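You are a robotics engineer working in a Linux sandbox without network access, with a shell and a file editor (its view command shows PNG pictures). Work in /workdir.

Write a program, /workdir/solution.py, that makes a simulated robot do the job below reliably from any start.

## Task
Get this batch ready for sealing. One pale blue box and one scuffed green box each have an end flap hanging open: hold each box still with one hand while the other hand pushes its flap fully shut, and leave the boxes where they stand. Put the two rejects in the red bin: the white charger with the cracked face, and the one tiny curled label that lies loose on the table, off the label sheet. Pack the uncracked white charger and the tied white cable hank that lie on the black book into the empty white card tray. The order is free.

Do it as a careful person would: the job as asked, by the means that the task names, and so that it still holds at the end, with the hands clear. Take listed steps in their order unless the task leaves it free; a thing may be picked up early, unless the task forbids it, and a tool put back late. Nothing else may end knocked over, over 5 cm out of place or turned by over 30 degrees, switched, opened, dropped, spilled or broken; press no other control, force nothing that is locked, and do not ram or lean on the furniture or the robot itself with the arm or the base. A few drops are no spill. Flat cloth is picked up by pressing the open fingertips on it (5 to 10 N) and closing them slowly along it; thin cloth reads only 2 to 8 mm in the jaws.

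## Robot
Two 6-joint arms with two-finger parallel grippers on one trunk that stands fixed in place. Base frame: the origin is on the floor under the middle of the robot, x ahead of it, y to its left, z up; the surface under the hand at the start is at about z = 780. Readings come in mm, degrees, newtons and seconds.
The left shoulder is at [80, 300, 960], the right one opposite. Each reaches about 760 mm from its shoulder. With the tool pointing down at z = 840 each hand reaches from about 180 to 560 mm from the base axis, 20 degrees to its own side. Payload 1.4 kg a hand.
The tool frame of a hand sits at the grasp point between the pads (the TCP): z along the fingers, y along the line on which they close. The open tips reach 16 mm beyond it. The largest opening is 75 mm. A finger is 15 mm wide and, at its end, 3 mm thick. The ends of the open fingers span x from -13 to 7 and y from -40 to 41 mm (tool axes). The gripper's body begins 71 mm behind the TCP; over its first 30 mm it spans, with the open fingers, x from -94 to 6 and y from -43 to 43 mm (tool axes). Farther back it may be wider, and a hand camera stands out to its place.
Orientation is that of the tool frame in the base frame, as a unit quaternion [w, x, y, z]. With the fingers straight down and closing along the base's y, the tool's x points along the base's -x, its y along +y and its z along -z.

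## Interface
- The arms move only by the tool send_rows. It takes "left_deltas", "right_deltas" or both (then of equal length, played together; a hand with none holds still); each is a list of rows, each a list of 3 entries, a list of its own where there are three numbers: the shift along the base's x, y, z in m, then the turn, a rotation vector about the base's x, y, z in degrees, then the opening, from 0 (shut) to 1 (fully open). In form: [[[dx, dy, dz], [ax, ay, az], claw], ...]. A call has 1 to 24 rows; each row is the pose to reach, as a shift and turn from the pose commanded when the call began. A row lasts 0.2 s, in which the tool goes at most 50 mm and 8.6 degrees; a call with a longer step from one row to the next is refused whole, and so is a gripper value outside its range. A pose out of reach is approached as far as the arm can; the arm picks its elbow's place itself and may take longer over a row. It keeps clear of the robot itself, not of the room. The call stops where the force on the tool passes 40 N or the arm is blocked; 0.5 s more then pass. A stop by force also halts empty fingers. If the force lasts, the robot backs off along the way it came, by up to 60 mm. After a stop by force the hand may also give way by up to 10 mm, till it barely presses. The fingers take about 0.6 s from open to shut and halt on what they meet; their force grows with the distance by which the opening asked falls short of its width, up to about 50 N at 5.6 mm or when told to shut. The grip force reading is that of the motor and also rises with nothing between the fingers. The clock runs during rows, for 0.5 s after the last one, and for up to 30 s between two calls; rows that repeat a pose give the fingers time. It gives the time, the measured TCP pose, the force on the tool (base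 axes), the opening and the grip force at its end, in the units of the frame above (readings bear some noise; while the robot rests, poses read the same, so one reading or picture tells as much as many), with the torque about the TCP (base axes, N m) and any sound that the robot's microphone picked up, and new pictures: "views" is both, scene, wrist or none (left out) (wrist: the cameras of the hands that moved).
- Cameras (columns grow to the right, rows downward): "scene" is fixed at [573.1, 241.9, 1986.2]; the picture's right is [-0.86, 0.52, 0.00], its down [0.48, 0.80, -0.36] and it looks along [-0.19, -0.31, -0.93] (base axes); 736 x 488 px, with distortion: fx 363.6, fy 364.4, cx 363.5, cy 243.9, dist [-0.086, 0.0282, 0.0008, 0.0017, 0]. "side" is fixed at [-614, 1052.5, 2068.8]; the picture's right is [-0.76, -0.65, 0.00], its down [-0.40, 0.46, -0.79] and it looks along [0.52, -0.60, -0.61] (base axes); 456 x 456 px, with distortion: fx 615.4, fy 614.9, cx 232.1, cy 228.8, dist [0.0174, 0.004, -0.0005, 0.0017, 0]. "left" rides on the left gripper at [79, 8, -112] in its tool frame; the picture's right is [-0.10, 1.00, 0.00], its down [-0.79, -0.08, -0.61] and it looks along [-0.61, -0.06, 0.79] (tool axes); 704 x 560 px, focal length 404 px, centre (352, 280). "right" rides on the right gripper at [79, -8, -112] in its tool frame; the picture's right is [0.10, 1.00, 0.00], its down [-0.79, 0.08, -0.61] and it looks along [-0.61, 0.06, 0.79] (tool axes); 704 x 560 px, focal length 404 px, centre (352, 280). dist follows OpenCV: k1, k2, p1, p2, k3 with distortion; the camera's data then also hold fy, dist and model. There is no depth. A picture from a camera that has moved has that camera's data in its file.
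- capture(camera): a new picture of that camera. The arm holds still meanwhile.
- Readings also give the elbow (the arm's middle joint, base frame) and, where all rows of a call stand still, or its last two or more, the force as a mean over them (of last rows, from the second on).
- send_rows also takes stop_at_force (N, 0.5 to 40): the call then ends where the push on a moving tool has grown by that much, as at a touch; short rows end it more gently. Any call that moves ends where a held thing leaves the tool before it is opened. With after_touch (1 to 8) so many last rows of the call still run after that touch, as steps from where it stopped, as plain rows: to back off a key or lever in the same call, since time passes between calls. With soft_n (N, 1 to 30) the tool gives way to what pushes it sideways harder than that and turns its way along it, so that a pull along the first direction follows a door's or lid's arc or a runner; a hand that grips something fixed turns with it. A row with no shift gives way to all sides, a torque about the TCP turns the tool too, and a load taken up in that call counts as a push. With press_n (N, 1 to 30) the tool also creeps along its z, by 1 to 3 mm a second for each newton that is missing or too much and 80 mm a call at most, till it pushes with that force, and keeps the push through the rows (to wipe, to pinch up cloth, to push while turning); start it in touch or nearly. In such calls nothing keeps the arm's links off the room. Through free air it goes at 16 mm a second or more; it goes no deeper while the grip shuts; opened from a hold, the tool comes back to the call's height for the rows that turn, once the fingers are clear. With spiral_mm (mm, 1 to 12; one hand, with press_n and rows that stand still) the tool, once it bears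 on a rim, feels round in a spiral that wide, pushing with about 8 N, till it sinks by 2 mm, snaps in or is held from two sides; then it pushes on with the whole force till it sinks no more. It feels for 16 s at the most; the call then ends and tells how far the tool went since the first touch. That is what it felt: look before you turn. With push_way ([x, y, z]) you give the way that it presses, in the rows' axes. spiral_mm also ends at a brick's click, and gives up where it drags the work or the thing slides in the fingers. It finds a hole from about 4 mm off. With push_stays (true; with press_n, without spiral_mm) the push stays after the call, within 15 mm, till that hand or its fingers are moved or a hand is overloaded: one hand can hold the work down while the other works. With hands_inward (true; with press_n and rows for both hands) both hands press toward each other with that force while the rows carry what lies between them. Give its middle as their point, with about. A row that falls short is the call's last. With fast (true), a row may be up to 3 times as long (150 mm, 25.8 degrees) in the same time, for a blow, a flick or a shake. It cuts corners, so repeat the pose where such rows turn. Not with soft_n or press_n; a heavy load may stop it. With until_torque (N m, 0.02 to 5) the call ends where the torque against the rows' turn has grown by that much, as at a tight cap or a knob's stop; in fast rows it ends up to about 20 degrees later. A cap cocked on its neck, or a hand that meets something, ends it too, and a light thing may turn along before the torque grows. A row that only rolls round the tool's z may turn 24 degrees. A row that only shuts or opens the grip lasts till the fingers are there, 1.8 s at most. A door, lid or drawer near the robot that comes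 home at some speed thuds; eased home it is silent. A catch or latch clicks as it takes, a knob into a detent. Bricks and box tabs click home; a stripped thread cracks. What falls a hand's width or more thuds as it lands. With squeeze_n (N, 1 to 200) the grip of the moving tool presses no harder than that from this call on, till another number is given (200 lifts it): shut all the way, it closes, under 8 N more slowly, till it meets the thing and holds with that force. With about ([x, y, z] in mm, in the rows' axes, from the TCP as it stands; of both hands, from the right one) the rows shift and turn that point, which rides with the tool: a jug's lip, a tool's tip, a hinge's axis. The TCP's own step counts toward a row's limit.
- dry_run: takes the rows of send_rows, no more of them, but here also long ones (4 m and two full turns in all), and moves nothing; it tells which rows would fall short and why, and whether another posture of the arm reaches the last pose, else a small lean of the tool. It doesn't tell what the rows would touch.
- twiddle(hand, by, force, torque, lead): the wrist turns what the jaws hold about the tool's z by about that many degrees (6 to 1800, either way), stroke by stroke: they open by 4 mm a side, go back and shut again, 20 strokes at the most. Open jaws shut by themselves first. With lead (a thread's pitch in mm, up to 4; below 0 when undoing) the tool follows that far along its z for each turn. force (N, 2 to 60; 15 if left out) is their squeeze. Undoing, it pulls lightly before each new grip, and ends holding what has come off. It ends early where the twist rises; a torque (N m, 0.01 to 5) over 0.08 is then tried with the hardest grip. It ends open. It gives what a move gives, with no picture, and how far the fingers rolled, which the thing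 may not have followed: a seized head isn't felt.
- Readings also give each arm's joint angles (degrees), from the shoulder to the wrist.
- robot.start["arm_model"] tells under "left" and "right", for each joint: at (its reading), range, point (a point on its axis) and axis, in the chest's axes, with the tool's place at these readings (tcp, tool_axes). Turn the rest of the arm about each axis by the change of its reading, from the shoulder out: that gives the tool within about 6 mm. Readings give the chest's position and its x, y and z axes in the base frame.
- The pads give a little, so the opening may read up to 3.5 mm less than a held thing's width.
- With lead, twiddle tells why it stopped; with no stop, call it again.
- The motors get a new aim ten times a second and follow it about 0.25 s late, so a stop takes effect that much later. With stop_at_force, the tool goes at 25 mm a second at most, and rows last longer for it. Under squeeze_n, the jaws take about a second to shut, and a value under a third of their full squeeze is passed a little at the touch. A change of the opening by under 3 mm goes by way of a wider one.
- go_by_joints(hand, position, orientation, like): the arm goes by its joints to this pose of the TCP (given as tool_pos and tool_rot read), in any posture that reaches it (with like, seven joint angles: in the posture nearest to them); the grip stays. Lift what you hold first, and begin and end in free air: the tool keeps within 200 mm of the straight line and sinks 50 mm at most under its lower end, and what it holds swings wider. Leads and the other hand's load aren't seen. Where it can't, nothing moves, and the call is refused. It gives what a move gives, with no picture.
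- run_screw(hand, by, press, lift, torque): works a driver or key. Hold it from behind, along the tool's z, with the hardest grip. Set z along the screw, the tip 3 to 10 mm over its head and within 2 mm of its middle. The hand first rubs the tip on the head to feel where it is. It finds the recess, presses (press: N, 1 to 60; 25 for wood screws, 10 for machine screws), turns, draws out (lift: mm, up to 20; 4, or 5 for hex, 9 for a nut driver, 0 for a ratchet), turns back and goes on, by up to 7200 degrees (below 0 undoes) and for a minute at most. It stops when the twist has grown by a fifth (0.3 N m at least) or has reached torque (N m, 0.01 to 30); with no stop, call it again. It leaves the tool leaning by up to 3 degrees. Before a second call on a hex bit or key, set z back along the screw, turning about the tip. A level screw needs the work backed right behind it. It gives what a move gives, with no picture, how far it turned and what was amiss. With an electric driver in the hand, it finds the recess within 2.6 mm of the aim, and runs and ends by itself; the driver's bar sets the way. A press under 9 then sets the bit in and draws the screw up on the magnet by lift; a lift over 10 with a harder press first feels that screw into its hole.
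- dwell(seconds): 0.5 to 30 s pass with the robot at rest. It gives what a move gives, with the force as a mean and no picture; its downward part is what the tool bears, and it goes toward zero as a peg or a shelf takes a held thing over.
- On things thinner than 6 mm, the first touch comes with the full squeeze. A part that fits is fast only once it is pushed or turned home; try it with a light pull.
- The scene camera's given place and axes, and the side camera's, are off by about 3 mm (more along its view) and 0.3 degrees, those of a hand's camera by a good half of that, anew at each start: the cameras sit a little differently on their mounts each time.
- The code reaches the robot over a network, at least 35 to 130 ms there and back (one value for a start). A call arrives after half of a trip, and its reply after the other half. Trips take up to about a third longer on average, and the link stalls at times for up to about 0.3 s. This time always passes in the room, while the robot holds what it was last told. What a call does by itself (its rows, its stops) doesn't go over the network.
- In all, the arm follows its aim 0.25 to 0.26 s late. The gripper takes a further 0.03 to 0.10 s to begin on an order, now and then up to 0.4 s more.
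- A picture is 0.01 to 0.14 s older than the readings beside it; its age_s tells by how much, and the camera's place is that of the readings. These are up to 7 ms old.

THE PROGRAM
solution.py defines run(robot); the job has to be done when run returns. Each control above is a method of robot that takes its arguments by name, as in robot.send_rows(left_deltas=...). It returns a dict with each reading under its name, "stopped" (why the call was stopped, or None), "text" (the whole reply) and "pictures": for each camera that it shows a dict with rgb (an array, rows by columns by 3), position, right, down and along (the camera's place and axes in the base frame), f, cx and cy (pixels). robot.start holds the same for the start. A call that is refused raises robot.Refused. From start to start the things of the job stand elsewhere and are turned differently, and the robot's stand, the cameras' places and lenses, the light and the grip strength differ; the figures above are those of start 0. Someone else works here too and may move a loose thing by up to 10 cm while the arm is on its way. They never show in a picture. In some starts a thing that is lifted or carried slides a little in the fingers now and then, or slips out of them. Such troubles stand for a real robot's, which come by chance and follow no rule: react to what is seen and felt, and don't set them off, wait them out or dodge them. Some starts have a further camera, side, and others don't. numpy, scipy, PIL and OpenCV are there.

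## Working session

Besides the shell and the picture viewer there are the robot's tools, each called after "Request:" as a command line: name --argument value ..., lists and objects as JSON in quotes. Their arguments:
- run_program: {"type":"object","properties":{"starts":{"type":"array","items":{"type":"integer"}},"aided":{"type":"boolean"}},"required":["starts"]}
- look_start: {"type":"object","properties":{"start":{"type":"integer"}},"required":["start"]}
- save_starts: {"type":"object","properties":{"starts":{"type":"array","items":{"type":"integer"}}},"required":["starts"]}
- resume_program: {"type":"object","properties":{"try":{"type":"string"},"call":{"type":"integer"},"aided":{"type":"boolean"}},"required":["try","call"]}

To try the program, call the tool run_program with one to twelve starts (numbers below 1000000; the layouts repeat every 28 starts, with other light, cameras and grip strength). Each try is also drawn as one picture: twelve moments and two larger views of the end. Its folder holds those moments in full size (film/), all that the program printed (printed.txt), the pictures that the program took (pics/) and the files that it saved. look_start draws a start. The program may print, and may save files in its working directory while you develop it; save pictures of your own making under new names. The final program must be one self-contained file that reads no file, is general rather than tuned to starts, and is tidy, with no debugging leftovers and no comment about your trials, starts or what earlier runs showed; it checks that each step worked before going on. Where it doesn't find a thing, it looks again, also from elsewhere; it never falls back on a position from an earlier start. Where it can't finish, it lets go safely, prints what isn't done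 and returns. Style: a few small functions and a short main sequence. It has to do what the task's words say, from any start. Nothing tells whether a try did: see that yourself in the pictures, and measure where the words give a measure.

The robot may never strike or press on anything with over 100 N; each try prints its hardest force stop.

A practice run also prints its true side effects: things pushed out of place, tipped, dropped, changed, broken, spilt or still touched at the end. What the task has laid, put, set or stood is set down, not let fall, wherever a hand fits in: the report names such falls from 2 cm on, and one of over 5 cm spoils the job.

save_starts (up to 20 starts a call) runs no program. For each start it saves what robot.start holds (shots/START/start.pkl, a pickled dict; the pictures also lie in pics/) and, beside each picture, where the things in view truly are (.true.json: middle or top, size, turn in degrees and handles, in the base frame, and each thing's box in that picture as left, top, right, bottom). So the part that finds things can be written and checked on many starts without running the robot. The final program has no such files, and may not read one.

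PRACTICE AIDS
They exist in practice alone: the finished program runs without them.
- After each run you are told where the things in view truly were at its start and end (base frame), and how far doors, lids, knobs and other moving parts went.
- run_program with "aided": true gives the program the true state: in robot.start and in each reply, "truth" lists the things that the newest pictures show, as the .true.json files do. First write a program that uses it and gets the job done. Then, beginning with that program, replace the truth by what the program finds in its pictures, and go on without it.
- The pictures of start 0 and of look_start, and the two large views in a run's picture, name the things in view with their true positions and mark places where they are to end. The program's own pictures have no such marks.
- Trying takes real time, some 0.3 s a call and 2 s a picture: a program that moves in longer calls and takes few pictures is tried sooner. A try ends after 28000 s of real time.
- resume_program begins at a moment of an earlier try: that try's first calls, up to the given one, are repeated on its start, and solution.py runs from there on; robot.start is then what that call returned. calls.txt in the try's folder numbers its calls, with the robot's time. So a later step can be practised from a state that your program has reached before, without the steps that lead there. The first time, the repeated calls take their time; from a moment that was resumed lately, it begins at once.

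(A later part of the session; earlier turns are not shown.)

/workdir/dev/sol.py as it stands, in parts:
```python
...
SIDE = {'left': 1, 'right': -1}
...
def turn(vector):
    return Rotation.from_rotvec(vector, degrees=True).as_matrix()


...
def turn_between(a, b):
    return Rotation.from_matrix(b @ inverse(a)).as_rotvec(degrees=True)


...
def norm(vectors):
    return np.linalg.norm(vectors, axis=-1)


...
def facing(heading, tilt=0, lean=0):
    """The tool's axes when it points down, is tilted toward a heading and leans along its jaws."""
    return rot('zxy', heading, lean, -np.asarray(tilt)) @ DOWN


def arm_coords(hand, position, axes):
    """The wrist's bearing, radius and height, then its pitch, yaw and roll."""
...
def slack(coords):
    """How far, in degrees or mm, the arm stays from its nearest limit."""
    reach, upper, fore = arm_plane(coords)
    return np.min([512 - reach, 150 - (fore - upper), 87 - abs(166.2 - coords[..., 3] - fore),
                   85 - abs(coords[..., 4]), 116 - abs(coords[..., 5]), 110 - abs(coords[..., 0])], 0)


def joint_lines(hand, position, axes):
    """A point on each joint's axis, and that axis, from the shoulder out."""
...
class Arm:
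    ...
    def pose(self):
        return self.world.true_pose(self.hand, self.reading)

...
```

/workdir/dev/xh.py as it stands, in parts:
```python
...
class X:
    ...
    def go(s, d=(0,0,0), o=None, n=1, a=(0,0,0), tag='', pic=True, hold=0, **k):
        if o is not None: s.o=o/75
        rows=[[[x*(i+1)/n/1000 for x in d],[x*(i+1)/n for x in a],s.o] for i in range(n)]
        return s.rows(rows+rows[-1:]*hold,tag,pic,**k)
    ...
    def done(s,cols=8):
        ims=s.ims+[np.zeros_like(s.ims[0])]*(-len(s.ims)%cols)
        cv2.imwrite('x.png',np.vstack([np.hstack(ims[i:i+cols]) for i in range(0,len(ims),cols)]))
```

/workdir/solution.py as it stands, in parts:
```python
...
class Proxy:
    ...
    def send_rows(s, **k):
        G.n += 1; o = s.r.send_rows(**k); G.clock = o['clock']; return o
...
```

View /workdir/m.png

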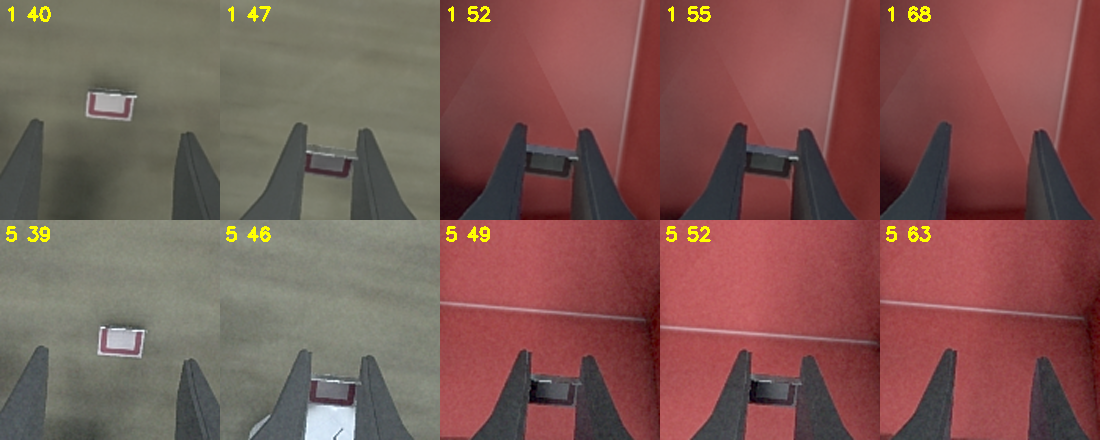

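```bash
cd /workdir; sed -n '/> shut_flap blue/,/does not show shut/p' runs/013_start4/log.txt | awk '/does not show shut/{print; exit} {print}' | cut -c1-140; grep -h 'best.*blue box' runs/013_start4/log.txt | cut -c1-100
```

```text
> shut_flap blue box @283
   284 573.9 l 23 [ 98.8 557.9 980.3] err [ 4.2  0.7 -3.9] 0.5 F [1.3 5.  2.7] w 75.0  
   285 579.2 r 23 [ 118.6 -550.   975.4] err [-0.8 -3.2  1.5] 0.7 F [ 0.3 -3.2  1.1] w 53.1  
  plan_push left blue box [ 493.3 -202.8  827.2] head -0 tilt 50 lean -30 w 0 cost 11 slack 38 0.3s
  plan_hold right blue box [ 572.4 -230.8  865. ] head -105 tilt -0 lean 0 w 24 cost 8 slack 10 0.5s
  plan_hold right blue box [ 559.8 -214.   865. ] head -90 tilt -0 lean 0 w 24 cost 6 slack 10 0.2s
  plan_push left blue box [ 493.3 -202.8  827.2] head -0 tilt 50 lean -30 w 0 cost 11 slack 38 0.3s
  plan_hold right blue box [ 572.4 -230.8  865. ] head -105 tilt -0 lean 0 w 24 cost 8 slack 10 0.5s
  plan_push right blue box [ 496.3 -210.8  830.9] head -90 tilt -0 lean 30 w 0 cost 9 slack 18 0.7s
!! plan_hold left blue box the left hand has no way there
  plan_hold left blue box [ 525.5 -185.5  863.1] head -45 tilt 50 lean -0 w 24 cost 29 slack 1 0.1s
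  plan_push right blue box [ 495.3 -229.2  829.3] head -70 tilt -0 lean 40 w 0 cost 18 slack 15 2.5s
!! plan_hold left blue box the left hand has no way there
  plan_push left blue box [ 493.3 -202.8  827.2] head -0 tilt 50 lean -30 w 0 cost 11 slack 38 0.3s
   288 596.6 l 49 [ 376.2 -180.   871. ] err [-3.4 -1.8 10.5] 0.7 F [-0.3  0.   1.3] w 0.0  
   289 597.5 l 1 [ 376.2 -180.   871. ] err [-0.2 -1.  -1. ] 0.2 F [-0.3 -0.8  2.3] w 0.0  
  best 290 blue box [ 572.5 -209.3 -268.6] 0.32 d [  -1.2   -0.3 -178.4] 2.0s
  look 290 left True 0.84/102 jump [-1.7  1.7 -0.5] 0.8
> hold_down right blue box @290
  plan_hold right blue box [ 570.7 -233.2  865. ] head -105 tilt -0 lean 0 w 24 cost 8 slack 10 0.5s
   292 606.6 r 26 [ 561.4 -233.7  931.6] err [3.1 2.6 6.2] 1.3 F [ 1.9 -0.2  1.8] w 24.2  
   293 607.5 r 1 [ 561.4 -233.7  931.6] err [-0.9  0.3 -0.1] 0.5 F [-2.6  0.6  0.6] w 24.2  
  best 294 blue box [ 574.6 -209.6  -90.3] 0.78 d [2.4 1.7 0.3] 2.0s
  look 294 right True 0.86/35 jump [-0.  -0.1 -0.7] 0.1
   295 612.2 r 2 [ 572.7 -231.2  865. ] err [-1.4 -1.6  0.4] 0.4 F [-12.2  -0.7  -1.5] w 24.2  
  best 296 blue box [ 574.9 -208.9  -90.1] 0.62 d [0.9 0.4 0.1] 2.1s
  look 296 right True 0.96/28 jump [-0.  -0.  -0.3] 0.1
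   297 618.1 r 14 [ 571.3 -232.9  865.4] err [ 5.2  1.3 -4.1] 2.4 F [ 2.9 -0.4 12.3] w 23.9 G 
   298 621.0 l 2 [ 429.9 -202.9  801. ] err [-1.7  1.7 -1.7] 0.8 F [-6.3  8.5  3.2] w 0.0  
  best 299 blue box [ 551.  -161.   -21.6] 0.27 d [-23.   47.9  68.4] 1.9s
  look 299 left True 0.89/28 jump [-0.3  0.7  0.6] 0.2
> push_home left blue box @299
   300 624.8 l 2 [ 442.2 -204.4  806.6] err [ 1.6 -1.4 -0.3] 0.6 F [-2.7  4.2  0.8] w 0.0 G 
   301 626.2 l 2 [ 453.3 -204.4  816.2] err [ 0.4 -2.4  1.4] 0.3 F [-3.9  5.3  0.8] w 0.0 G 
   302 627.6 l 2 [ 468.  -204.4  823.1] err [-0.7 -0.7  3.5] 0.4 F [-6.   6.7  0.2] w 0.0 G 
   303 629.0 l 2 [ 485.  -204.3  826.8] err [ 0.5  0.9 -0. ] 0.3 F [-6.3  6.5  0.7] w 0.0 G 
   304 630.1 l 1 [ 493.9 -204.3  827.2] err [-6.1 -1.5 -6.4] 1.5 F [-5.8  6.   0.8] w 0.0 G 
   305 631.3 l 1 [ 495.9 -204.3  827.2] err [-7.1 -1.2 -6.1] 1.6 F [-5.8  5.4  1.3] w 0.0 G 
   306 632.5 l 1 [ 495.9 -204.3  827.2] err [-3.6 -1.8 -2.9] 1.0 F [ 1.9 -6.3 -0.5] w 0.0 G 
   307 633.3 l 1 [ 495.9 -204.3  827.2] err [-1.8 -0.7 -2.4] 0.6 F [ 0.2 -4.2 -0.7] w 0.0 G 
   308 634.1 l 1 [ 495.9 -204.3  827.2] err [-0.2  0.5 -2.5] 0.3 F [-8.7  8.8  1. ] w 0.0 G 
   309 635.0 l 1 [ 495.9 -204.3  827.2] err [ 1.1  1.1 -1.2] 0.3 F [-4.4  3.  -0.3] w 0.0 G 
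   310 636.0 l 1 [ 502.9 -204.3  827.2] err [-3.7  1.1 -1.1] 0.9 F [-11.5  10.7   2.4] w 0.0 G ['heard: thud']
   311 636.8 l 1 [ 502.9 -204.3  827.2] err [-2.6  0.9 -0.8] 1.1 F [-8.1  3.9  1.8] w 0.0 G 
   312 637.7 l 1 [ 502.9 -204.3  827.2] err [-1.8  1.1 -0.9] 1.1 F [-6.8  3.1  0.4] w 0.0 G 
   313 638.5 l 1 [ 502.9 -204.3  827.2] err [ 1.3  0.3 -0.7] 0.1 F [-8.3  5.6  2.2] w 0.0 G 
   314 639.5 l 1 [ 478.9 -204.3  832.2] err [22.   5.8  1.5] 4.1 F [ 7.2 -9.  -1.9] w 0.0  
   315 640.6 l 1 [ 478.9 -204.3  832.2] err [ 2.4 -0.4  1.9] 1.2 F [ 2.6 -2.5 -2.1] w 0.0  
   316 645.2 l 2 [ 376.2 -180.4  871. ] err [ 2.7 -3.9  9.6] 1.1 F [ 2.2 -2.2 -2.6] w 0.0  
   317 646.1 l 1 [ 376.2 -180.4  871. ] err [ 0.9 -0.8  4.4] 0.3 F [1.5 0.6 0.1] w 0.0  
   318 649.3 r 2 [ 563.4 -231.8  931.6] err [-28.1  -5.7 -54. ] 8.8 F [12.   0.9  0.4] w 24.2  
   319 650.8 r 1 [ 563.4 -231.8  931.6] err [-0.7 -1.6 -3.1] 1.0 F [ 1.9 -0.6 -0.2] w 24.2  
  look 320 left True 0.75/110 jump [ 1.2  1.3 -0.8] 0.3
  =shows_shut False
!! shut_flap blue box the flap of the blue box does not show shut
  best 6 blue box [ 574.6 -211.   -89.4] 0.72 d  1.6s
  best 17 blue box [ 575.8 -209.4  -90.6] 0.74 d [ 0.8 -0.  -0.7] 1.7s
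  best 24 blue box [ 574.5 -210.1  -89.4] 0.64 d [ 0.4 -0.4  0.6] 1.8s
  best 290 blue box [ 572.5 -209.3 -268.6] 0.32 d [  -1.2   -0.3 -178.4] 2.0s
  best 294 blue box [ 574.6 -209.6  -90.3] 0.78 d [2.4 1.7 0.3] 2.0s
  best 296 blue box [ 574.9 -208.9  -90.1] 0.62 d [0.9 0.4 0.1] 2.1s
  best 299 blue box [ 551.  -161.   -21.6] 0.27 d [-23.   47.9  68.4] 1.9s
  best 331 blue box [ 536.5 -213.2 -271.4] 0.34 d [ -37.7    0.7 -179.8] 2.0s
  best 335 blue box [ 538.8 -213.6  -92.4] 0.46 d [-32.1   2.7  -0.4] 2.0s
  best 335 blue box [ 573.8 -215.1  -92.7] 0.36 d [ 2.8  1.1 -0.7] 0.1s
  best 337 blue box [ 538.5 -214.5  -92.6] 0.38 d [-30.4   0.3  -0. ] 2.0s
  best 337 blue box [ 567.  -215.9  -92.4] 0.32 d [-1.9 -1.1  0.1] 0.0s
  best 341 blue box [ 560.  -237.4   69.7] 0.35 d [-12.2 -21.7 162.3] 1.9s
  best 375 blue box [ 503.5 -212.6 -272.6] 0.32 d [ -67.1    0.8 -179.6] 1.8s
  best 378 blue box [ 505.9 -213.2  -93.2] 0.42 d [-64.    8.1   1.2] 1.8s
  best 378 blue box [ 568.7 -218.   -94.5] 0.18 d [-1.1  3.2 -0.1] 0.1s
  best 381 blue box [ 506.8 -213.5  -93.2] 0.42 d [-0.3 -0.6  0.1] 2.0s
  best 384 blue box [ 506.2 -213.6  -93.6] 0.46 d [ 0.2 -0.2 -0. ] 2.0s
  best 399 blue box [ 504.6 -213.3 -273.3] 0.36 d [  -1.1   -0.1 -179.8] 1.6s
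  best 401 blue box [ 506.1 -213.9   86.6] 0.44 d [  1.    0.3 179.3] 1.8s
  best 401 blue box [ 505.9 -213.8  -93.5] 0.42 d [ 0.8  0.3 -0.7] 0.0s
  best 403 blue box [ 506.4 -213.2  -93.1] 0.40 d [ 0.3 -0.1  0. ] 1.8s
  best 406 blue box [ 511.7 -250.6 -116.3] 0.35 d [  5.6 -37.4 -23.2] 1.8s
```

```bash
cd /workdir; cat dev/xh.py - > solution.py <<'E'
def run(robot):
    x=X(robot)
    def B(r): print('    box',[t['centre'] for t in r.get('truth',[]) if t['name']=='unsealed speaker box'], r['right_tool_rot'], r['right_torque'], r['clock'])
    print(robot.start['right_tool_pos'],robot.start['right_ft_force'],robot.start['right_torque'])
    for i in range(3):
        r=x.go(n=10,tag='ease',press_n=1,push_way=[0,0,-1]); B(r)
    print(r['text'][:900])
    for i in range(4): B(x.go((0,0,15),n=2,tag='up',hold=1))
    x.done(7)
E
```

```text
(no output)
```

Request:
resume_program --try "013_start4" --call 317 --aided true

```text
start 4: the program ran to its end; ended at 659 s after 7 calls; force stops 0; side effects: none; picture: runs/018_start4/film.png
truly, at the start (base frame, mm): unsealed speaker box middle [570.0, -210.0, 811.0], turned -90.0 degrees; flap of the unsealed speaker box middle [479.0, -210.0, 801.0], turned to 51.4 degrees (shut 0.0, open 70.0); scuffed charger box middle [420.0, -40.0, 799.0], turned 0.0 degrees; flap of the scuffed charger box middle [420.0, -128.0, 802.0], turned to 47.6 degrees (shut 0.0, open 70.0); cracked wall charger middle [532.0, -370.0, 793.0], turned -15.0 degrees; reject bin top [502.0, -577.0, 784.0], turned 144.0 degrees; curled stray label middle [480.0, -350.0, 780.0], turned -90.0 degrees; wall charger middle [596.0, 219.0, 806.0], turned -74.0 degrees; card tray inside top [578.0, 36.0, 782.0], turned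 -159.0 degrees; tied cable hank middle [515.0, 207.0, 801.0], turned -169.0 degrees; curled stray label end middle [474.0, -350.0, 784.0], turned to -64.0 degrees (shut 0.0, open 90.0); tally book middle [550.0, 270.0, 786.0], turned 0.0 degrees; pocket speaker middle [576.0, -210.0, 805.0], turned -90.0 degrees; rear flap of the scuffed charger box middle [420.0, 34.0, 796.0], turned to 0.0 degrees (shut 0.0, open 70.0); reject bin middle [502.0, -577.0, 842.0], turned 144.0 degrees; flap of the sealed charger box marked b middle [698.0, -319.0, 799.0], turned to 0.0 degrees (shut 0.0, open 70.0)
truly, at the end (base frame, mm): unsealed speaker box middle [571.0, -211.0, 811.0], turned -92.0 degrees; flap of the unsealed speaker box middle [506.0, -208.0, 812.0], turned to -0.0 degrees (shut 0.0, open 70.0); scuffed charger box middle [420.0, -40.0, 799.0], turned 0.0 degrees; flap of the scuffed charger box middle [420.0, -128.0, 802.0], turned to 47.6 degrees (shut 0.0, open 70.0); cracked wall charger middle [527.0, -593.0, 797.0], turned -40.0 degrees; reject bin top [502.0, -577.0, 784.0], turned 144.0 degrees; curled stray label middle [575.0, -241.0, 845.0], turned -105.0 degrees; wall charger middle [565.0, 56.0, 797.0], turned -71.0 degrees; card tray inside top [578.0, 37.0, 782.0], turned -159.0 degrees; tied cable hank middle [476.0, 228.0, 801.0], turned 14.0 degrees; curled stray label end middle [577.0, -241.0, 842.0], turned to 125.0 degrees (shut 0.0, open 90.0); seal label middle [698.0, -308.0, 820.0], turned -83.0 degrees; flap of the sealed charger box marked c middle [702.0, -321.0, 832.0], turned to 0.0 degrees (shut 0.0, open 70.0); seal label middle [696.0, -319.0, 811.0], turned 97.0 degrees; seal end of the sealed charger box marked b middle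 [701.0, -319.0, 816.0], turned to 90.3 degrees (shut 0.0, open 90.0); flap of the sealed charger box marked b middle [698.0, -319.0, 799.0], turned to 0.0 degrees (shut 0.0, open 70.0)
truly, parts that move: flap of the unsealed speaker box turns from 0 (shut) to 70 (open) degrees: 51.4 at the start, -0 to 51.7 on the way, -0 at the end; flap of the scuffed charger box turns from 0 (shut) to 70 (open) degrees: 47.6 at the start, 47.6 to 47.6 on the way, 47.6 at the end; curled stray label end turns from 0 (shut) to 90 (open) degrees: -64 at the start, -89.4 to 125.4 on the way, 125 at the end; rear flap of the scuffed charger box turns from 0 (shut) to 70 (open) degrees: 0 at the start, 0 to 0 on the way, 0 at the end; flap of the sealed charger box marked b turns from 0 (shut) to 70 (open) degrees: 0 at the start, 0 to 0 on the way, 0 at the end; seal end of the sealed speaker box marked f turns from 0 (shut) to 90 (open) degrees: 90 at the start, 90 to 90 on the way, 90 at the end; end of the label in the first column of the first  turns from 0 (shut) to 90 (open) degrees: -0 at the start, -0 to -0 on the way, -0 at the end; end of the label in the first column of the second turns from 0 (shut) to 90 (open) degrees: 0 at the start, 0 to 0 on the way, 0 at the end
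3.9 g 0.1 F [-3.9, -0.1, 5.6]  [('label', [602.0, -239.0, 845.0], 55, None), ('l end', [605.0, -238.0, 841.0], None, 125.0)]
    box [[582.0, -208.0, 810.0]] [0.046, 0.773, 0.63, 0.056] [0.12, 0.01, 0.07] 648.7
ease [ 590.7 -224.1  856. ] w 23.9 g 0.1 F [-4.8, -1.0, 5.1]  [('label', [602.0, -239.0, 845.0], 55, None), ('l end', [604.0, -239.0, 841.0], None, 125.0)]
    box [[582.0, -208.0, 810.0]] [0.044, 0.773, 0.63, 0.053] [0.05, -0.01, 0.08] 651.4
ease [ 590.5 -224.2  855.8] w 23.9 g 0.0 F [-3.9, -0.5, 4.0]  [('label', [602.0, -239.0, 845.0], 55, None), ('l end', [604.0, -239.0, 841.0], None, 125.0)]
    box [[581.0, -208.0, 810.0]] [0.044, 0.773, 0.631, 0.053] [0.09, 0.01, 0.05] 654.0
clock: 654.0
left_tool_pos: [379.8, -179.1, 874.2]
left_tool_rot: [0.403, -0.11, 0.88, -0.227]
left_ft_force: [1.1, -1.7, -0.1]
left_mean force: [1.33, -1.44, -0.27]
left_torque: [-0.03, 0.0, -0.08]
left_width: 0.0
left_grasp_force: 39.0
left_joint angles: [61.6, 39.5, 0.0, 91.6, 0.9, 121.2, 61.6]
left_elbow: [149.0, 134.8, 1164.0]
right_tool_pos: [590.5, -224.2, 855.8]
right_tool_rot: [0.044, 0.773, 0.631, 0.053]
right_ft_force: [-3.9, -0.5, 4.0]
right_mean force: [-3.65, -0.46, 4.17]
right_torque: [0.09, 0.01, 0.05]
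right_width: 23.9
right_grasp_force: 0.0
right_joint angles: [3.8, 55.7, 0.0, 51.6, 64.8, 90.6, 105.4]
right_elbow: [297.8, -284.0, 1108.8]
right joints allow a turn about the tool's z of: [10.0, -40.0]
chest position: [-0.0, -0.1, 959.8]
chest axes: [[1.0, 0.0, 0.0001], [0.0, 1.0, 0.0], [-0.0001, 0.0, 1.0]]
up [ 573.3 -228.2  856.4] w 23.9 g 0.0 F [-10.6, -1.6, 0.4]  [('label', [584.0, -242.0, 845.0], 55, None), ('l end', [586.0, -242.0, 841.0], None, 125.0)]
    box [[571.0, -211.0, 811.0]] [0.029, 0.774, 0.632, 0.018] [0.1, -0.06, -0.01] 655.3
up [ 566.  -229.9  860.7] w 24.2 g 0.0 F [-5.8, -0.7, -0.7]  [('label', [576.0, -241.0, 845.0], 55, None), ('l end', [578.0, -242.0, 842.0], None, 125.0)]
    box [[571.0, -211.0, 811.0]] [0.02, 0.775, 0.632, 0.0] [0.08, -0.04, -0.01] 656.6
up [ 565.9 -229.9  874.6] w 24.2 g 0.1 F [-7.5, -0.4, -0.4]  [('label', [575.0, -241.0, 845.0], 55, None), ('l end', [577.0, -241.0, 842.0], None, 125.0)]
    box [[571.0, -211.0, 811.0]] [0.02, 0.774, 0.633, -0.003] [0.07, -0.06, 0.01] 657.8
up [ 565.4 -229.6  890.9] w 24.2 g 0.2 F [-6.6, -1.1, -1.5]  [('label', [575.0, -241.0, 845.0], 55, None), ('l end', [577.0, -241.0, 842.0], None, 125.0)]
    box [[571.0, -211.0, 811.0]] [0.02, 0.774, 0.633, -0.002] [0.09, -0.04, 0.0] 659.1
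```

```bash
cd /workdir; head -8 runs/018_start4/printed.txt | cut -c1-200; for s in 1 3 4 5 6 7; do echo == $s; grep -A40 '> hold_down' runs/013_start$s/log.txt | awk '/> hold_down/{h=substr($3,1,1); print; getline; print; next} $3==h && ($4==14 || ($4==2 && seen)) {print; if($4==14) seen=1; else seen=0}' | cut -c1-125 | head -12; done
```

```text
[592.6, -224.0, 855.8] [-1.4, -0.1, 11.5] [-0.05, 0.18, 0.01]
ease [ 591.  -224.   855.8] w 23.9 g 0.1 F [-3.9, -0.1, 5.6]  [('label', [602.0, -239.0, 845.0], 55, None), ('l end', [605.0, -238.0, 841.0], None, 125.0)]
    box [[582.0, -208.0, 810.0]] [0.046, 0.773, 0.63, 0.056] [0.12, 0.01, 0.07] 648.7
ease [ 590.7 -224.1  856. ] w 23.9 g 0.1 F [-4.8, -1.0, 5.1]  [('label', [602.0, -239.0, 845.0], 55, None), ('l end', [604.0, -239.0, 841.0], None, 125.0)]
    box [[582.0, -208.0, 810.0]] [0.044, 0.773, 0.63, 0.053] [0.05, -0.01, 0.08] 651.4
ease [ 590.5 -224.2  855.8] w 23.9 g 0.0 F [-3.9, -0.5, 4.0]  [('label', [602.0, -239.0, 845.0], 55, None), ('l end', [604.0, -239.0, 841.0], None, 125.0)]
    box [[581.0, -208.0, 810.0]] [0.044, 0.773, 0.631, 0.053] [0.09, 0.01, 0.05] 654.0
clock: 654.0
== 1
> hold_down right blue box @297
  plan_hold right blue box [ 546.1 -183.9  865. ] head -90 tilt -0 lean 0 w 24 cost 8 slack 10 0.4s
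   304 699.3 r 14 [ 546.2 -184.2  864.3] err [ 2.2  2.9 -8.4] 2.0 F [ 5.7  0.5 13.2] w 23.5 G 
   323 727.2 r 2 [ 543.2 -184.9  932.2] err [-10.   -5.8 -56.8] 5.4 F [ 4.6  1.1 -0.4] w 23.5  
> hold_down left green box @334
  plan_hold left green box [425.3  56.9 839. ] head 75 tilt -0 lean 0 w 24 cost 5 slack 15 0.4s
   340 782.8 l 14 [426.3  55.4 839.8] err [ -0.2  -0.2 -10.8] 0.7 F [ 2.4  0.4 13.2] w 24.0 G 
   357 805.4 l 2 [424.6  55.3 904. ] err [ -6.2   5.9 -45.9] 2.8 F [ 1.3  1.1 -2.8] w 24.0  
== 3
> hold_down right blue box @192
  plan_hold right blue box [ 516.  -110.3  865.6] head 60 tilt 25 lean 0 w 24 cost 10 slack 23 1.0s
   199 390.4 r 14 [ 517.2 -112.7  863.8] err [ 1.2  1.3 -7. ] 1.1 F [ 4.3 -0.2 12.6] w 24.2 G 
   220 420.1 r 2 [ 502.9 -134.2  930.6] err [-14.4  -3.4 -57.3] 5.7 F [ 3.7  1.7 -1.1] w 24.2  
> hold_down left green box @236
  plan_hold left green box [369.2  65.7 839. ] head 60 tilt -0 lean 0 w 24 cost 3 slack 23 0.3s
   243 521.7 l 14 [370.8  64.6 840. ] err [ -0.1  -0.5 -11. ] 0.8 F [-0.3  0.2 13. ] w 24.2 G 
   261 546.2 l 2 [370.1  65.7 904. ] err [ -4.6   7.8 -36.3] 2.9 F [ 1.   0.5 -1.9] w 24.0  
== 4
> hold_down right blue box @290
  plan_hold right blue box [ 570.7 -233.2  865. ] head -105 tilt -0 lean 0 w 24 cost 8 slack 10 0.5s
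   297 618.1 r 14 [ 571.3 -232.9  865.4] err [ 5.2  1.3 -4.1] 2.4 F [ 2.9 -0.4 12.3] w 23.9 G 
   318 649.3 r 2 [ 563.4 -231.8  931.6] err [-28.1  -5.7 -54. ] 8.8 F [12.   0.9  0.4] w 24.2  
> hold_down right blue box @331
  plan_hold right blue box [ 569.6 -221.1  865. ] head -105 tilt -0 lean 0 w 24 cost 7 slack 9 0.4s
   338 706.2 r 14 [ 568.2 -221.2  867.2] err [  3.3   1.9 -11.6] 1.5 F [ 6.3 -0.3 12.5] w 24.2 G 
   361 740.7 r 2 [ 558.6 -220.3  931.7] err [-38.5  -4.3 -53.6] 11.4 F [-1.9  0.5 -1.2] w 24.2  
> hold_down right blue box @375
  plan_hold right blue box [ 568.5 -226.1  865. ] head -105 tilt -0 lean 0 w 24 cost 6 slack 9 0.3s
   385 808.6 r 14 [ 548.2 -220.1  863.3] err [ 1.5  0.5 -8.5] 1.3 F [ 7.2  0.  12.2] w 24.2 G 
   386 811.4 r 2 [ 536.6 -221.8  929.8] err [ -3.2  -0.9 -39.9] 2.5 F [11.3  1.7  0.4] w 24.2  
== 5
> hold_down right blue box @254
  plan_hold right blue box [ 547.8 -116.8  863.8] head 75 tilt 45 lean 0 w 24 cost 13 slack 34 1.4s
   262 501.7 r 14 [ 550.7 -119.2  862. ] err [25.8 12.6 -8.1] 8.5 F [-0.7 -0.6  8.3] w 24.4 G 
   280 529.7 r 2 [ 538.6 -163.   928.8] err [-34.8 -12.9 -68.8] 12.4 F [ 5.2  0.9 -1.2] w 24.4  
> hold_down right blue box @291
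  plan_hold right blue box [ 550.9 -118.4  863.8] head 75 tilt 45 lean 0 w 24 cost 13 slack 34 1.5s
   297 591.2 r 14 [ 552.7 -117.4  865.2] err [ 17.4  11.4 -18.4] 6.2 F [ 1.6 -0.3  7.2] w 24.4 G 
   298 594.6 r 2 [ 539.4 -164.9  928.8] err [-20.4  -8.2 -54.7] 8.1 F [-1.4  0.5 -2.3] w 24.4  
> hold_down right blue box @308
  plan_hold right blue box [ 510.9 -118.4  865. ] head -90 tilt -0 lean 0 w 24 cost 7 slack 8 0.4s
   314 654.6 r 14 [ 513.4 -115.9  865.3] err [  6.8   8.  -46.1] 2.7 F [-2.7  1.2  7.6] w 24.4 G 
   315 658.2 r 2 [ 524.8 -114.1  933.5] err [ -9.5  -7.3 -36.1] 4.3 F [-5.7 -1.4 -2.9] w 24.4  
== 6
> hold_down right blue box @283
  plan_hold right blue box [ 524.3 -209.8  865. ] head -90 tilt -0 lean 0 w 24 cost 5 slack 11 0.4s
   290 599.4 r 14 [ 523.4 -209.5  861.7] err [ 0.7  1.6 -7. ] 1.6 F [ 5.1 -1.2 12.6] w 24.4 G 
   309 622.9 r 2 [ 545.1 -208.3  932.3] err [-17.2   2.7 -77.9] 6.0 F [-2.7 -0.7 13.5] w 24.2  ['right hand out of reach, app
> hold_down right blue box @321
  plan_hold right blue box [ 539.6 -206.2  865.4] head 60 tilt 30 lean 0 w 24 cost 10 slack 29 1.6s
   329 691.0 r 14 [ 542.2 -206.4  862.9] err [ 2.1  0.5 -6.7] 1.4 F [ 1.1 -0.6 12.3] w 24.2 G 
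   342 714.1 r 2 [ 525.2 -233.9  930.4] err [-12.7   0.3 -53.9] 5.0 F [ 2.7  0.2 -1.7] w 24.2  
> hold_down right blue box @358
  plan_hold right blue box [ 548.6 -231.4  863.8] head 75 tilt 45 lean 0 w 24 cost 15 slack 17 1.7s
   364 785.5 r 14 [ 551.7 -233.6  867.4] err [ 21.    9.8 -13.4] 7.3 F [ 0.4 -0.4  9.3] w 24.1 G 
   379 810.3 r 2 [ 537.4 -277.3  928.8] err [-34.7  -9.2 -64.8] 11.9 F [ 2.3 -0.1 -1.4] w 24.2  
== 7
> hold_down right blue box @278
  plan_hold right blue box [ 523.1 -165.8  865. ] head -75 tilt -0 lean 0 w 24 cost 5 slack 10 0.3s
   285 618.0 r 14 [ 523.6 -165.8  865. ] err [ 1.9  1.  -9.8] 1.6 F [ 2.7 -0.1 12.4] w 23.8 G 
   305 647.4 r 2 [ 526.9 -165.   931.2] err [ -7.8  -3.5 -55.9] 4.7 F [-2.8 -0.6 -1.7] w 23.8  
> hold_down left green box @314
  plan_hold left green box [374.8  13.7 839. ] head 60 tilt -0 lean 0 w 24 cost 3 slack 20 0.3s
   320 705.8 l 14 [374.7  12.5 839.7] err [  0.2  -1.  -11.3] 0.2 F [ 1.5 -0.1 13.4] w 23.8 G 
   336 728.1 l 2 [374.1  12.  904. ] err [ -5.8   6.2 -41.2] 3.0 F [ 0.2  2.3 -3.3] w 24.0  
```

```bash
cd /workdir; cat dev/sol.py - > solution.py <<'E'

import pickle
def run(robot):
    rng=np.random.default_rng(1); out=[]
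    o={h:robot.start[h+'_width']/75 for h in SIDE}
    def rd(r,h):
        w,x,y,z=r[h+'_tool_rot']; return np.array(r[h+'_tool_pos']),Rotation.from_quat([x,y,z,w]).as_matrix()
    for h in SIDE:
        cmd=rd(robot.start,h); p0,R0=cmd
        for i in range(30):
            goal=p0+(0,0,90)+rng.uniform(-1,1,3)*(60,60,30), turn(rng.uniform(-14,14,3))@R0
            d,s=goal[0]-cmd[0],turn_between(cmd[1],goal[1]); n=int(max(norm(d)/30,norm(s)/6))+1
            rows=[[(d*(k+1)/n/1000).tolist(),(s*(k+1)/n).tolist(),o[h]] for k in range(n)]
            r=robot.send_rows(**{h+'_deltas':rows+rows[-1:]*3}); cmd=goal
            out.append((h,cmd,rd(r,h),r[h+'_ft_force'],r[h+'_torque'],r[h+'_joint angles'],'out of reach' in r['text'],r['stopped']))
    pickle.dump(out,open('k.pkl','wb'))
E
```

```text
(no output)
```

Request:
resume_program --try "013_start4" --call 2

```text
start 4: the program ran to its end; ended at 121 s after 60 calls; force stops 0; side effects: none; picture: runs/019_start4/film.png
truly, at the start (base frame, mm): unsealed speaker box middle [570.0, -210.0, 811.0], turned -90.0 degrees; flap of the unsealed speaker box middle [479.0, -210.0, 801.0], turned to 51.4 degrees (shut 0.0, open 70.0); scuffed charger box middle [420.0, -40.0, 799.0], turned 0.0 degrees; flap of the scuffed charger box middle [420.0, -128.0, 802.0], turned to 47.6 degrees (shut 0.0, open 70.0); cracked wall charger middle [532.0, -370.0, 793.0], turned -15.0 degrees; reject bin top [502.0, -577.0, 784.0], turned 144.0 degrees; curled stray label middle [480.0, -350.0, 780.0], turned -90.0 degrees; wall charger middle [596.0, 219.0, 806.0], turned -74.0 degrees; card tray inside top [578.0, 36.0, 782.0], turned -159.0 degrees; tied cable hank middle [515.0, 207.0, 801.0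], turned -169.0 degrees; curled stray label end middle [474.0, -350.0, 784.0], turned to -64.0 degrees (shut 0.0, open 90.0); tally book middle [550.0, 270.0, 786.0], turned 0.0 degrees; pocket speaker middle [576.0, -210.0, 805.0], turned -90.0 degrees; rear flap of the scuffed charger box middle [420.0, 34.0, 796.0], turned to 0.0 degrees (shut 0.0, open 70.0); reject bin middle [502.0, -577.0, 842.0], turned 144.0 degrees; flap of the sealed charger box marked b middle [698.0, -319.0, 799.0], turned to 0.0 degrees (shut 0.0, open 70.0)
truly, at the end (base frame, mm): unsealed speaker box middle [570.0, -210.0, 811.0], turned -90.0 degrees; flap of the unsealed speaker box middle [479.0, -210.0, 801.0], turned to 51.4 degrees (shut 0.0, open 70.0); scuffed charger box middle [420.0, -40.0, 799.0], turned 0.0 degrees; flap of the scuffed charger box middle [420.0, -128.0, 802.0], turned to 47.6 degrees (shut 0.0, open 70.0); cracked wall charger middle [532.0, -370.0, 793.0], turned -15.0 degrees; reject bin top [502.0, -577.0, 784.0], turned 144.0 degrees; curled stray label middle [480.0, -350.0, 780.0], turned -90.0 degrees; wall charger middle [596.0, 219.0, 806.0], turned -74.0 degrees; card tray inside top [578.0, 36.0, 782.0], turned -159.0 degrees; tied cable hank middle [515.0, 207.0, 801.0], turned -169.0 degrees; curled stray label end middle [474.0, -350.0, 784.0], turned to -64.0 degrees (shut 0.0, open 90.0); tally book middle [550.0, 270.0, 786.0], turned 0.0 degrees; pocket speaker middle [576.0, -210.0, 805.0], turned -90.0 degrees; rear flap of the scuffed charger box middle [420.0, 34.0, 796.0], turned to 0.0 degrees (shut 0.0, open 70.0); reject bin middle [502.0, -577.0, 842.0], turned 144.0 degrees; flap of the sealed charger box marked c middle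 [702.0, -321.0, 832.0], turned to 0.0 degrees (shut 0.0, open 70.0)
truly, parts that move: flap of the unsealed speaker box turns from 0 (shut) to 70 (open) degrees: 51.4 at the start, 51.4 to 51.4 on the way, 51.4 at the end; flap of the scuffed charger box turns from 0 (shut) to 70 (open) degrees: 47.6 at the start, 47.6 to 47.6 on the way, 47.6 at the end; curled stray label end turns from 0 (shut) to 90 (open) degrees: -64 at the start, -64 to -64 on the way, -64 at the end; rear flap of the scuffed charger box turns from 0 (shut) to 70 (open) degrees: 0 at the start, 0 to 0 on the way, 0 at the end; flap of the sealed charger box marked b turns from 0 (shut) to 70 (open) degrees: 0 at the start, 0 to 0 on the way, 0 at the end; seal end of the sealed speaker box marked f turns from 0 (shut) to 90 (open) degrees: 90 at the start, 90 to 90 on the way, 90 at the end; flap of the sealed charger box marked c turns from 0 (shut) to 70 (open) degrees: 0 at the start, 0 to 0 on the way, 0 at the end
```

```bash
cd /workdir/dev; cat > k1.py <<'E'
from sol import *
import pickle
np.set_printoptions(precision=2,suppress=True,linewidth=200)
out=pickle.load(open('../runs/019_start4/k.pkl','rb'))
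def jac(h,pose): return np.array([np.r_[np.cross(a,(pose[0]-p)/1000),a] for p,a in joint_lines(h,*pose)]).T
for h in SIDE:
    D=[];T=[]
    for hh,cmd,rd,F,M,q,oor,st in out:
        if hh!=h or oor or st: continue
        mid=((cmd[0]+rd[0])/2,turn(turn_between(rd[1],cmd[1])/2)@rd[1])
        D.append(np.degrees(np.linalg.solve(jac(h,mid),np.r_[(cmd[0]-rd[0])/1000,np.radians(turn_between(rd[1],cmd[1]))])))
        T.append(-jac(h,rd).T@np.r_[F,M])
    D,T=np.array(D),np.array(T); print(h,len(D))
    for j in range(6):
        A=np.c_[T[:,j],np.ones(len(T))]; c=np.linalg.lstsq(A,D[:,j],rcond=None)[0]
        print(j,'deg/Nm %.2f  kp %.1f off %.2f'%(c[0],57.3/c[0],c[1]),'res %.2f'%np.std(D[:,j]-A@c),'sd dq %.2f tau %.2f max %.2f'%(D[:,j].std(),T[:,j].std(),abs(T[:,j]).max()))
E
python3 k1.py
```

```text
left 27
0 deg/Nm -2.23  kp -25.7 off -1.99 res 2.05 sd dq 2.21 tau 0.37 max 0.76
1 deg/Nm 146944134599158.06  kp 0.0 off -5204073186488057.00 res 22842335723332216.00 sd dq 22842403031566456.00 tau 0.38 max 0.76
2 deg/Nm 5762433020726550.00  kp 0.0 off 9878068564592178.00 res 46296755799193544.00 sd dq 46693469466399712.00 tau 1.05 max 1.73
3 deg/Nm -6527714442715785.00  kp -0.0 off -4921834738655832.00 res 23344745485508408.00 sd dq 23851127395143752.00 tau 0.75 max 1.27
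4 deg/Nm 3.76  kp 15.2 off -20.65 res 5.31 sd dq 5.33 tau 0.12 max 0.37
5 deg/Nm -6.49  kp -8.8 off -6.58 res 3.07 sd dq 3.10 tau 0.06 max 0.17
right 29
0 deg/Nm -1.82  kp -31.5 off 0.79 res 2.28 sd dq 2.37 tau 0.37 max 0.72
1 deg/Nm 1082964137177363.00  kp 0.0 off -870574717823468.38 res 5291025042115498.00 sd dq 5309406256597283.00 tau 0.41 max 0.83
2 deg/Nm -1829773922104298.50  kp -0.0 off 1622848469170664.50 res 10517920590931570.00 sd dq 10726088289669052.00 tau 1.15 max 1.76
3 deg/Nm 1969769558561428.75  kp 0.0 off -732008448517052.12 res 5192153073457068.00 sd dq 5416682033071770.00 tau 0.78 max 1.33
4 deg/Nm 6.50  kp 8.8 off -5.46 res 4.13 sd dq 4.23 tau 0.14 max 0.29
5 deg/Nm 6.51  kp 8.8 off -7.44 res 3.12 sd dq 3.16 tau 0.08 max 0.18
```

```bash
cd /workdir/dev; cat > k2.py <<'E'
from sol import *
import pickle
np.set_printoptions(precision=1,suppress=True,linewidth=200)
out=pickle.load(open('../runs/019_start4/k.pkl','rb'))
for hh,cmd,rd,F,M,q,oor,st in out[:14]+out[30:44]:
    print(hh[0],cmd[0],cmd[0]-rd[0],turn_between(rd[1],cmd[1]),F,M,q,oor,'%.0f'%slack(arm_coords(hh,*cmd)))
E
python3 k2.py
```

```text
l [ 402.9  351.8 1045.6] [-1.5  2.2  4.7] [ 0.5 -0.  -0.1] [0.8, 0.2, -0.4] [-0.03, -0.02, 0.07] [-2.1, 22.1, 0.0, 64.0, 86.7, 101.3, -5.5] False -0
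l [ 440.8  286.8 1070. ] [ 36.6 -62.1  25.3] [-24.7  12.7   3.4] [-2.4, -0.4, -2.9] [0.03, -0.02, 0.01] [-2.2, 22.2, 0.0, 63.0, 87.4, 100.8, -5.7] True -36
l [ 381.1  332.3 1055.2] [ 33.9 -62.8  21.9] [-24.   13.9  -1.3] [2.1, -0.9, 1.2] [-0.06, -0.01, 0.02] [-6.2, -10.1, 0.0, 106.1, 55.3, 108.2, -15.5] False 3
l [ 365.9  269.2 1082. ] [ 37.7 -62.3  22.3] [-27.    6.5   2. ] [-2.5, 0.9, -2.4] [-0.03, 0.01, -0.05] [4.2, 2.9, 0.0, 84.2, 84.8, 111.2, 12.9] False -14
l [ 456.9  324.7 1069.5] [ 39.8 -61.8  19.5] [-27.2   6.4  -2.3] [-3.5, -0.6, -2.5] [0.05, 0.01, 0.07] [-5.0, 13.1, 0.0, 75.8, 70.6, 110.1, 3.3] False -17
l [ 403.4  251.6 1074.4] [ 29.4 -74.6  20.9] [-24.    9.    5.1] [-4.0, 3.1, -3.7] [-0.07, 0.01, -0.07] [9.5, 15.8, 0.0, 73.5, 87.7, 122.0, 15.7] True -35
l [ 346.3  301.1 1064.6] [ 27.6 -73.9  22.2] [-24.9  10.4   1. ] [1.5, -0.2, 0.1] [0.05, 0.0, 0.03] [-9.3, 0.3, 0.0, 89.8, 79.1, 100.5, -2.6] False -13
l [ 412.7  268.9 1087.4] [ 30.3 -75.4  22.9] [-23.5  11.6   2.5] [-4.3, 1.9, -2.6] [-0.06, -0.01, -0.04] [3.5, 11.5, 0.0, 74.4, 81.6, 113.9, 4.8] False -33
l [ 359.3  336.1 1078. ] [ 27.9 -72.7  24.6] [-24.2  10.4   0.6] [3.0, -1.1, 2.7] [-0.04, 0.01, -0.02] [-4.7, -8.9, 0.0, 101.8, 61.8, 119.6, -5.5] False -3
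l [ 364.5  247.5 1088.3] [ 30.  -83.7  26.1] [-21.   15.2   8.1] [-5.1, 1.5, -5.1] [0.05, -0.01, -0.03] [11.5, 7.3, 0.0, 83.1, 87.5, 121.9, 4.3] True -44
l [ 374.4  238.6 1075.7] [ 28.5 -83.8  24.7] [-20.5  17.4   6.3] [3.2, -1.2, 2.2] [0.02, 0.02, 0.03] [11.4, 6.5, 0.0, 85.3, 82.3, 118.1, -0.7] False -36
l [ 367.3  314.4 1085.3] [ 27.4 -77.7  25.1] [-22.1  15.5   1.2] [1.3, -1.3, 2.2] [-0.05, 0.02, 0.01] [1.2, -12.6, 0.0, 106.2, 56.3, 123.3, -10.8] False -4
l [ 448.9  288.4 1072.4] [ 30.7 -81.8  24. ] [-25.5  11.4   0.5] [-3.4, -1.4, -1.8] [0.04, -0.02, 0.01] [-6.6, 23.9, 0.0, 59.2, 86.2, 100.4, 2.5] False -34
l [ 440.7  344.  1076.6] [ 27.8 -81.1  28.4] [-20.2  18.1   2. ] [4.9, -0.1, 1.8] [0.03, 0.08, 0.04] [-12.3, 20.6, 0.0, 65.0, 80.2, 100.1, -23.9] False -48
r [ 430.9 -307.  1043.5] [ 0.2 -1.4  0.4] [ 0.5  0.4 -0.4] [-1.7, 0.3, -2.7] [-0.04, -0.02, 0.01] [-6.4, 21.3, 0.0, 64.6, 80.4, 77.7, 0.2] False 6
r [ 461.  -328.6 1081.8] [ 28.  -20.   26.3] [-7.4 20.4  9.3] [-8.5, 1.1, -6.7] [-0.04, -0.06, -0.03] [-6.3, 25.3, 0.0, 55.6, 87.1, 78.6, -0.6] True -69
r [ 384.6 -268.8 1032.5] [ 25.2 -17.   24.6] [-7.3 20.7  5.9] [3.4, 0.4, 1.5] [0.03, 0.03, 0.04] [6.1, -7.0, 0.0, 106.0, 55.8, 88.0, 13.5] False -1
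r [ 356.4 -333.4 1064.6] [ 25.5 -18.7  26.1] [-7.  20.8  6.7] [-3.2, 1.5, -2.7] [-0.02, -0.01, -0.08] [-6.0, -0.9, 0.0, 91.4, 76.9, 84.8, -1.6] False -21
r [ 444.5 -272.2 1067. ] [ 25.6 -19.6  23. ] [-4.  22.5  5. ] [-5.0, -1.2, -2.6] [0.04, -0.05, 0.07] [6.6, 18.5, 0.0, 67.5, 80.0, 92.9, 19.0] False -45
r [ 350.1 -244.6 1063.3] [ 26.8 -18.3  24.3] [-7.6 18.8  9.8] [2.8, 1.0, 2.4] [-0.02, 0.08, -0.02] [6.3, -9.5, 0.0, 101.2, 66.7, 78.3, 13.9] False -10
r [ 345.2 -337.7 1071.4] [ 28.3 -18.9  25.9] [-12.2  18.    6. ] [1.4, -0.8, 0.5] [0.02, 0.01, -0.02] [-14.1, -16.0, 0.0, 105.5, 65.2, 70.5, -15.8] False -2
r [ 359.6 -298.9 1039.5] [ 27.9 -18.2  24.6] [-4.4 20.8  8.3] [0.8, -1.6, 0.4] [0.03, 0.02, 0.02] [-4.3, -16.7, 0.0, 113.7, 54.6, 80.5, 16.1] False 3
r [ 346.6 -339.1 1042.4] [ 28.5 -18.   27.9] [-11.4  18.3   7.2] [-2.0, 1.8, -2.7] [-0.04, -0.02, 0.01] [-12.1, -10.2, 0.0, 106.4, 65.6, 74.4, -15.3] False -3
r [ 455.6 -264.5 1071.2] [ 25.3 -17.1  24.1] [-0.5 20.3 11.1] [-5.5, -0.2, -2.2] [0.02, 0.01, 0.02] [0.3, 22.9, 0.0, 62.3, 83.0, 78.4, 23.9] False -58
r [ 355.3 -316.9 1036.5] [ 23.4 -18.8  23.9] [-5.6 20.5  7.3] [2.5, -0.5, 2.1] [0.01, 0.04, -0.01] [-6.6, -16.0, 0.0, 113.2, 55.0, 81.1, 9.6] False 4
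r [ 375.7 -348.4 1075.4] [ 27.  -19.3  26.8] [-1.8 21.3  8.5] [-2.7, 1.2, -3.7] [-0.01, 0.0, 0.0] [-12.7, -2.2, 0.0, 91.5, 72.2, 80.4, 9.6] False -22
r [ 392.6 -277.9 1040.3] [ 24.6 -19.8  25.1] [-4.2 21.6  4.3] [2.9, -0.9, 1.5] [0.02, 0.05, 0.03] [8.0, -13.9, 0.0, 112.8, 46.8, 96.6, 23.5] False 9
r [ 367.1 -310.3 1058.7] [ 28.  -19.6  27.2] [-2.8 20.8 10.7] [-1.7, 1.3, -2.3] [-0.03, -0.01, -0.04] [-9.1, -14.5, 0.0, 109.0, 57.6, 75.8, 17.1] False -3
```

```bash
cd /workdir/dev; cat > k1.py <<'E'
from sol import *
import pickle
from scipy.optimize import least_squares
np.set_printoptions(precision=2,suppress=True,linewidth=200)
out=pickle.load(open('../runs/019_start4/k.pkl','rb'))
def jac(h,pose): return np.array([np.r_[np.cross(a,(pose[0]-p)/1000),a] for p,a in joint_lines(h,*pose)]).T
segs=[[]]
for i,o in enumerate(out):
    if o[6] or i==30: segs.append([])
    if not o[6]: segs[-1].append(o)
segs=[s for s in segs if len(s)>2]; print([len(s) for s in segs])
def res(x):
    r=[]
    for k,s in enumerate(segs):
        off=x[6+6*k:12+6*k]; R0=s[0][1][1].T@s[0][2][1]
        for h,cmd,rd,F,M,*_ in s:
            J=jac(h,rd); d=J@(-(J.T@np.r_[F,M])/x[:6])
            r.append(np.r_[cmd[0]+off[:3]-rd[0]-1000*d[:3],2*(turn_between(rd[1],cmd[1]@R0@turn(off[3:]))-np.degrees(d[3:]))])
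    return np.concatenate(r)
f=least_squares(res,np.r_[80,80,80,20,10,10,np.zeros(6*len(segs))]); print(f.x[:6],np.sqrt(np.diag(np.linalg.inv(f.jac.T@f.jac)))[:6]*f.fun.std(),f.fun.reshape(-1,6).std(0))
T=np.array([jac(o[0],o[2]).T@np.r_[o[3],o[4]] for o in out if not o[6]]); print('tau',np.percentile(abs(T),80,axis=0))
E
python3 k1.py
```

```text
[3, 3, 20, 28]
[2.64e+03 5.55e+08 5.39e+08 2.97e+02 1.10e+02 1.28e+02] [1.04e+04 7.45e+14 3.11e+14 1.37e+02 8.75e+01 3.00e+02] [1.49 1.21 1.69 0.73 0.89 0.45]
tau [0.47 0.5  1.41 0.99 0.18 0.09]
```

```bash
cd /workdir; cat dev/sol.py - > solution.py <<'E'

import pickle
np.set_printoptions(precision=1,suppress=True,linewidth=200)
def run(robot):
    rng=np.random.default_rng(1); out=[]; h='right'
    def rd(r):
        w,x,y,z=r[h+'_tool_rot']; return np.array(r[h+'_tool_pos']),Rotation.from_quat([x,y,z,w]).as_matrix()
    S=dict(cmd=rd(robot.start))
    def go(goal,tag,hold=3):
        cmd=S['cmd']; d,s=goal[0]-cmd[0],turn_between(cmd[1],goal[1]); n=int(max(norm(d)/12,norm(s)/5))+1
        rows=[[(d*(k+1)/n/1000).tolist(),(s*(k+1)/n).tolist(),.3] for k in range(n)]
        r=robot.send_rows(**{h+'_deltas':rows+rows[-1:]*hold}); S['cmd']=goal; p=rd(r)
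        out.append((tag,goal,p,r[h+'_ft_force'],r[h+'_torque'],r[h+'_joint angles'],'out of reach' in r['text'],r['stopped']))
        print(tag,p[0],'lag',goal[0]-p[0],turn_between(p[1],goal[1]),r[h+'_ft_force'],r[h+'_torque'],out[-1][-2:])
    for tilt,p in ((0,(390,-300,797.)),(35,(420,-280,795.))):
        R=facing(0,tilt); p=np.array(p)
        go((p+(0,0,40),R),'air'); go((p+(0,0,15),R),'air')
        for z in (-10,-25,-40): go((p+(0,0,z),R),'press')
        go((p+(0,0,-40),R),'wait',12)
        for i in range(5): go((p+(0,0,-38)+rng.uniform(-1,1,3)*(10,10,8),turn(rng.uniform(-4,4,3))@R),'var')
        for z in (-40,-20,0,20,40): go((p+(0,0,z),R),'up')
    pickle.dump(out,open('k.pkl','wb'))
E
```

```text
(no output)
```

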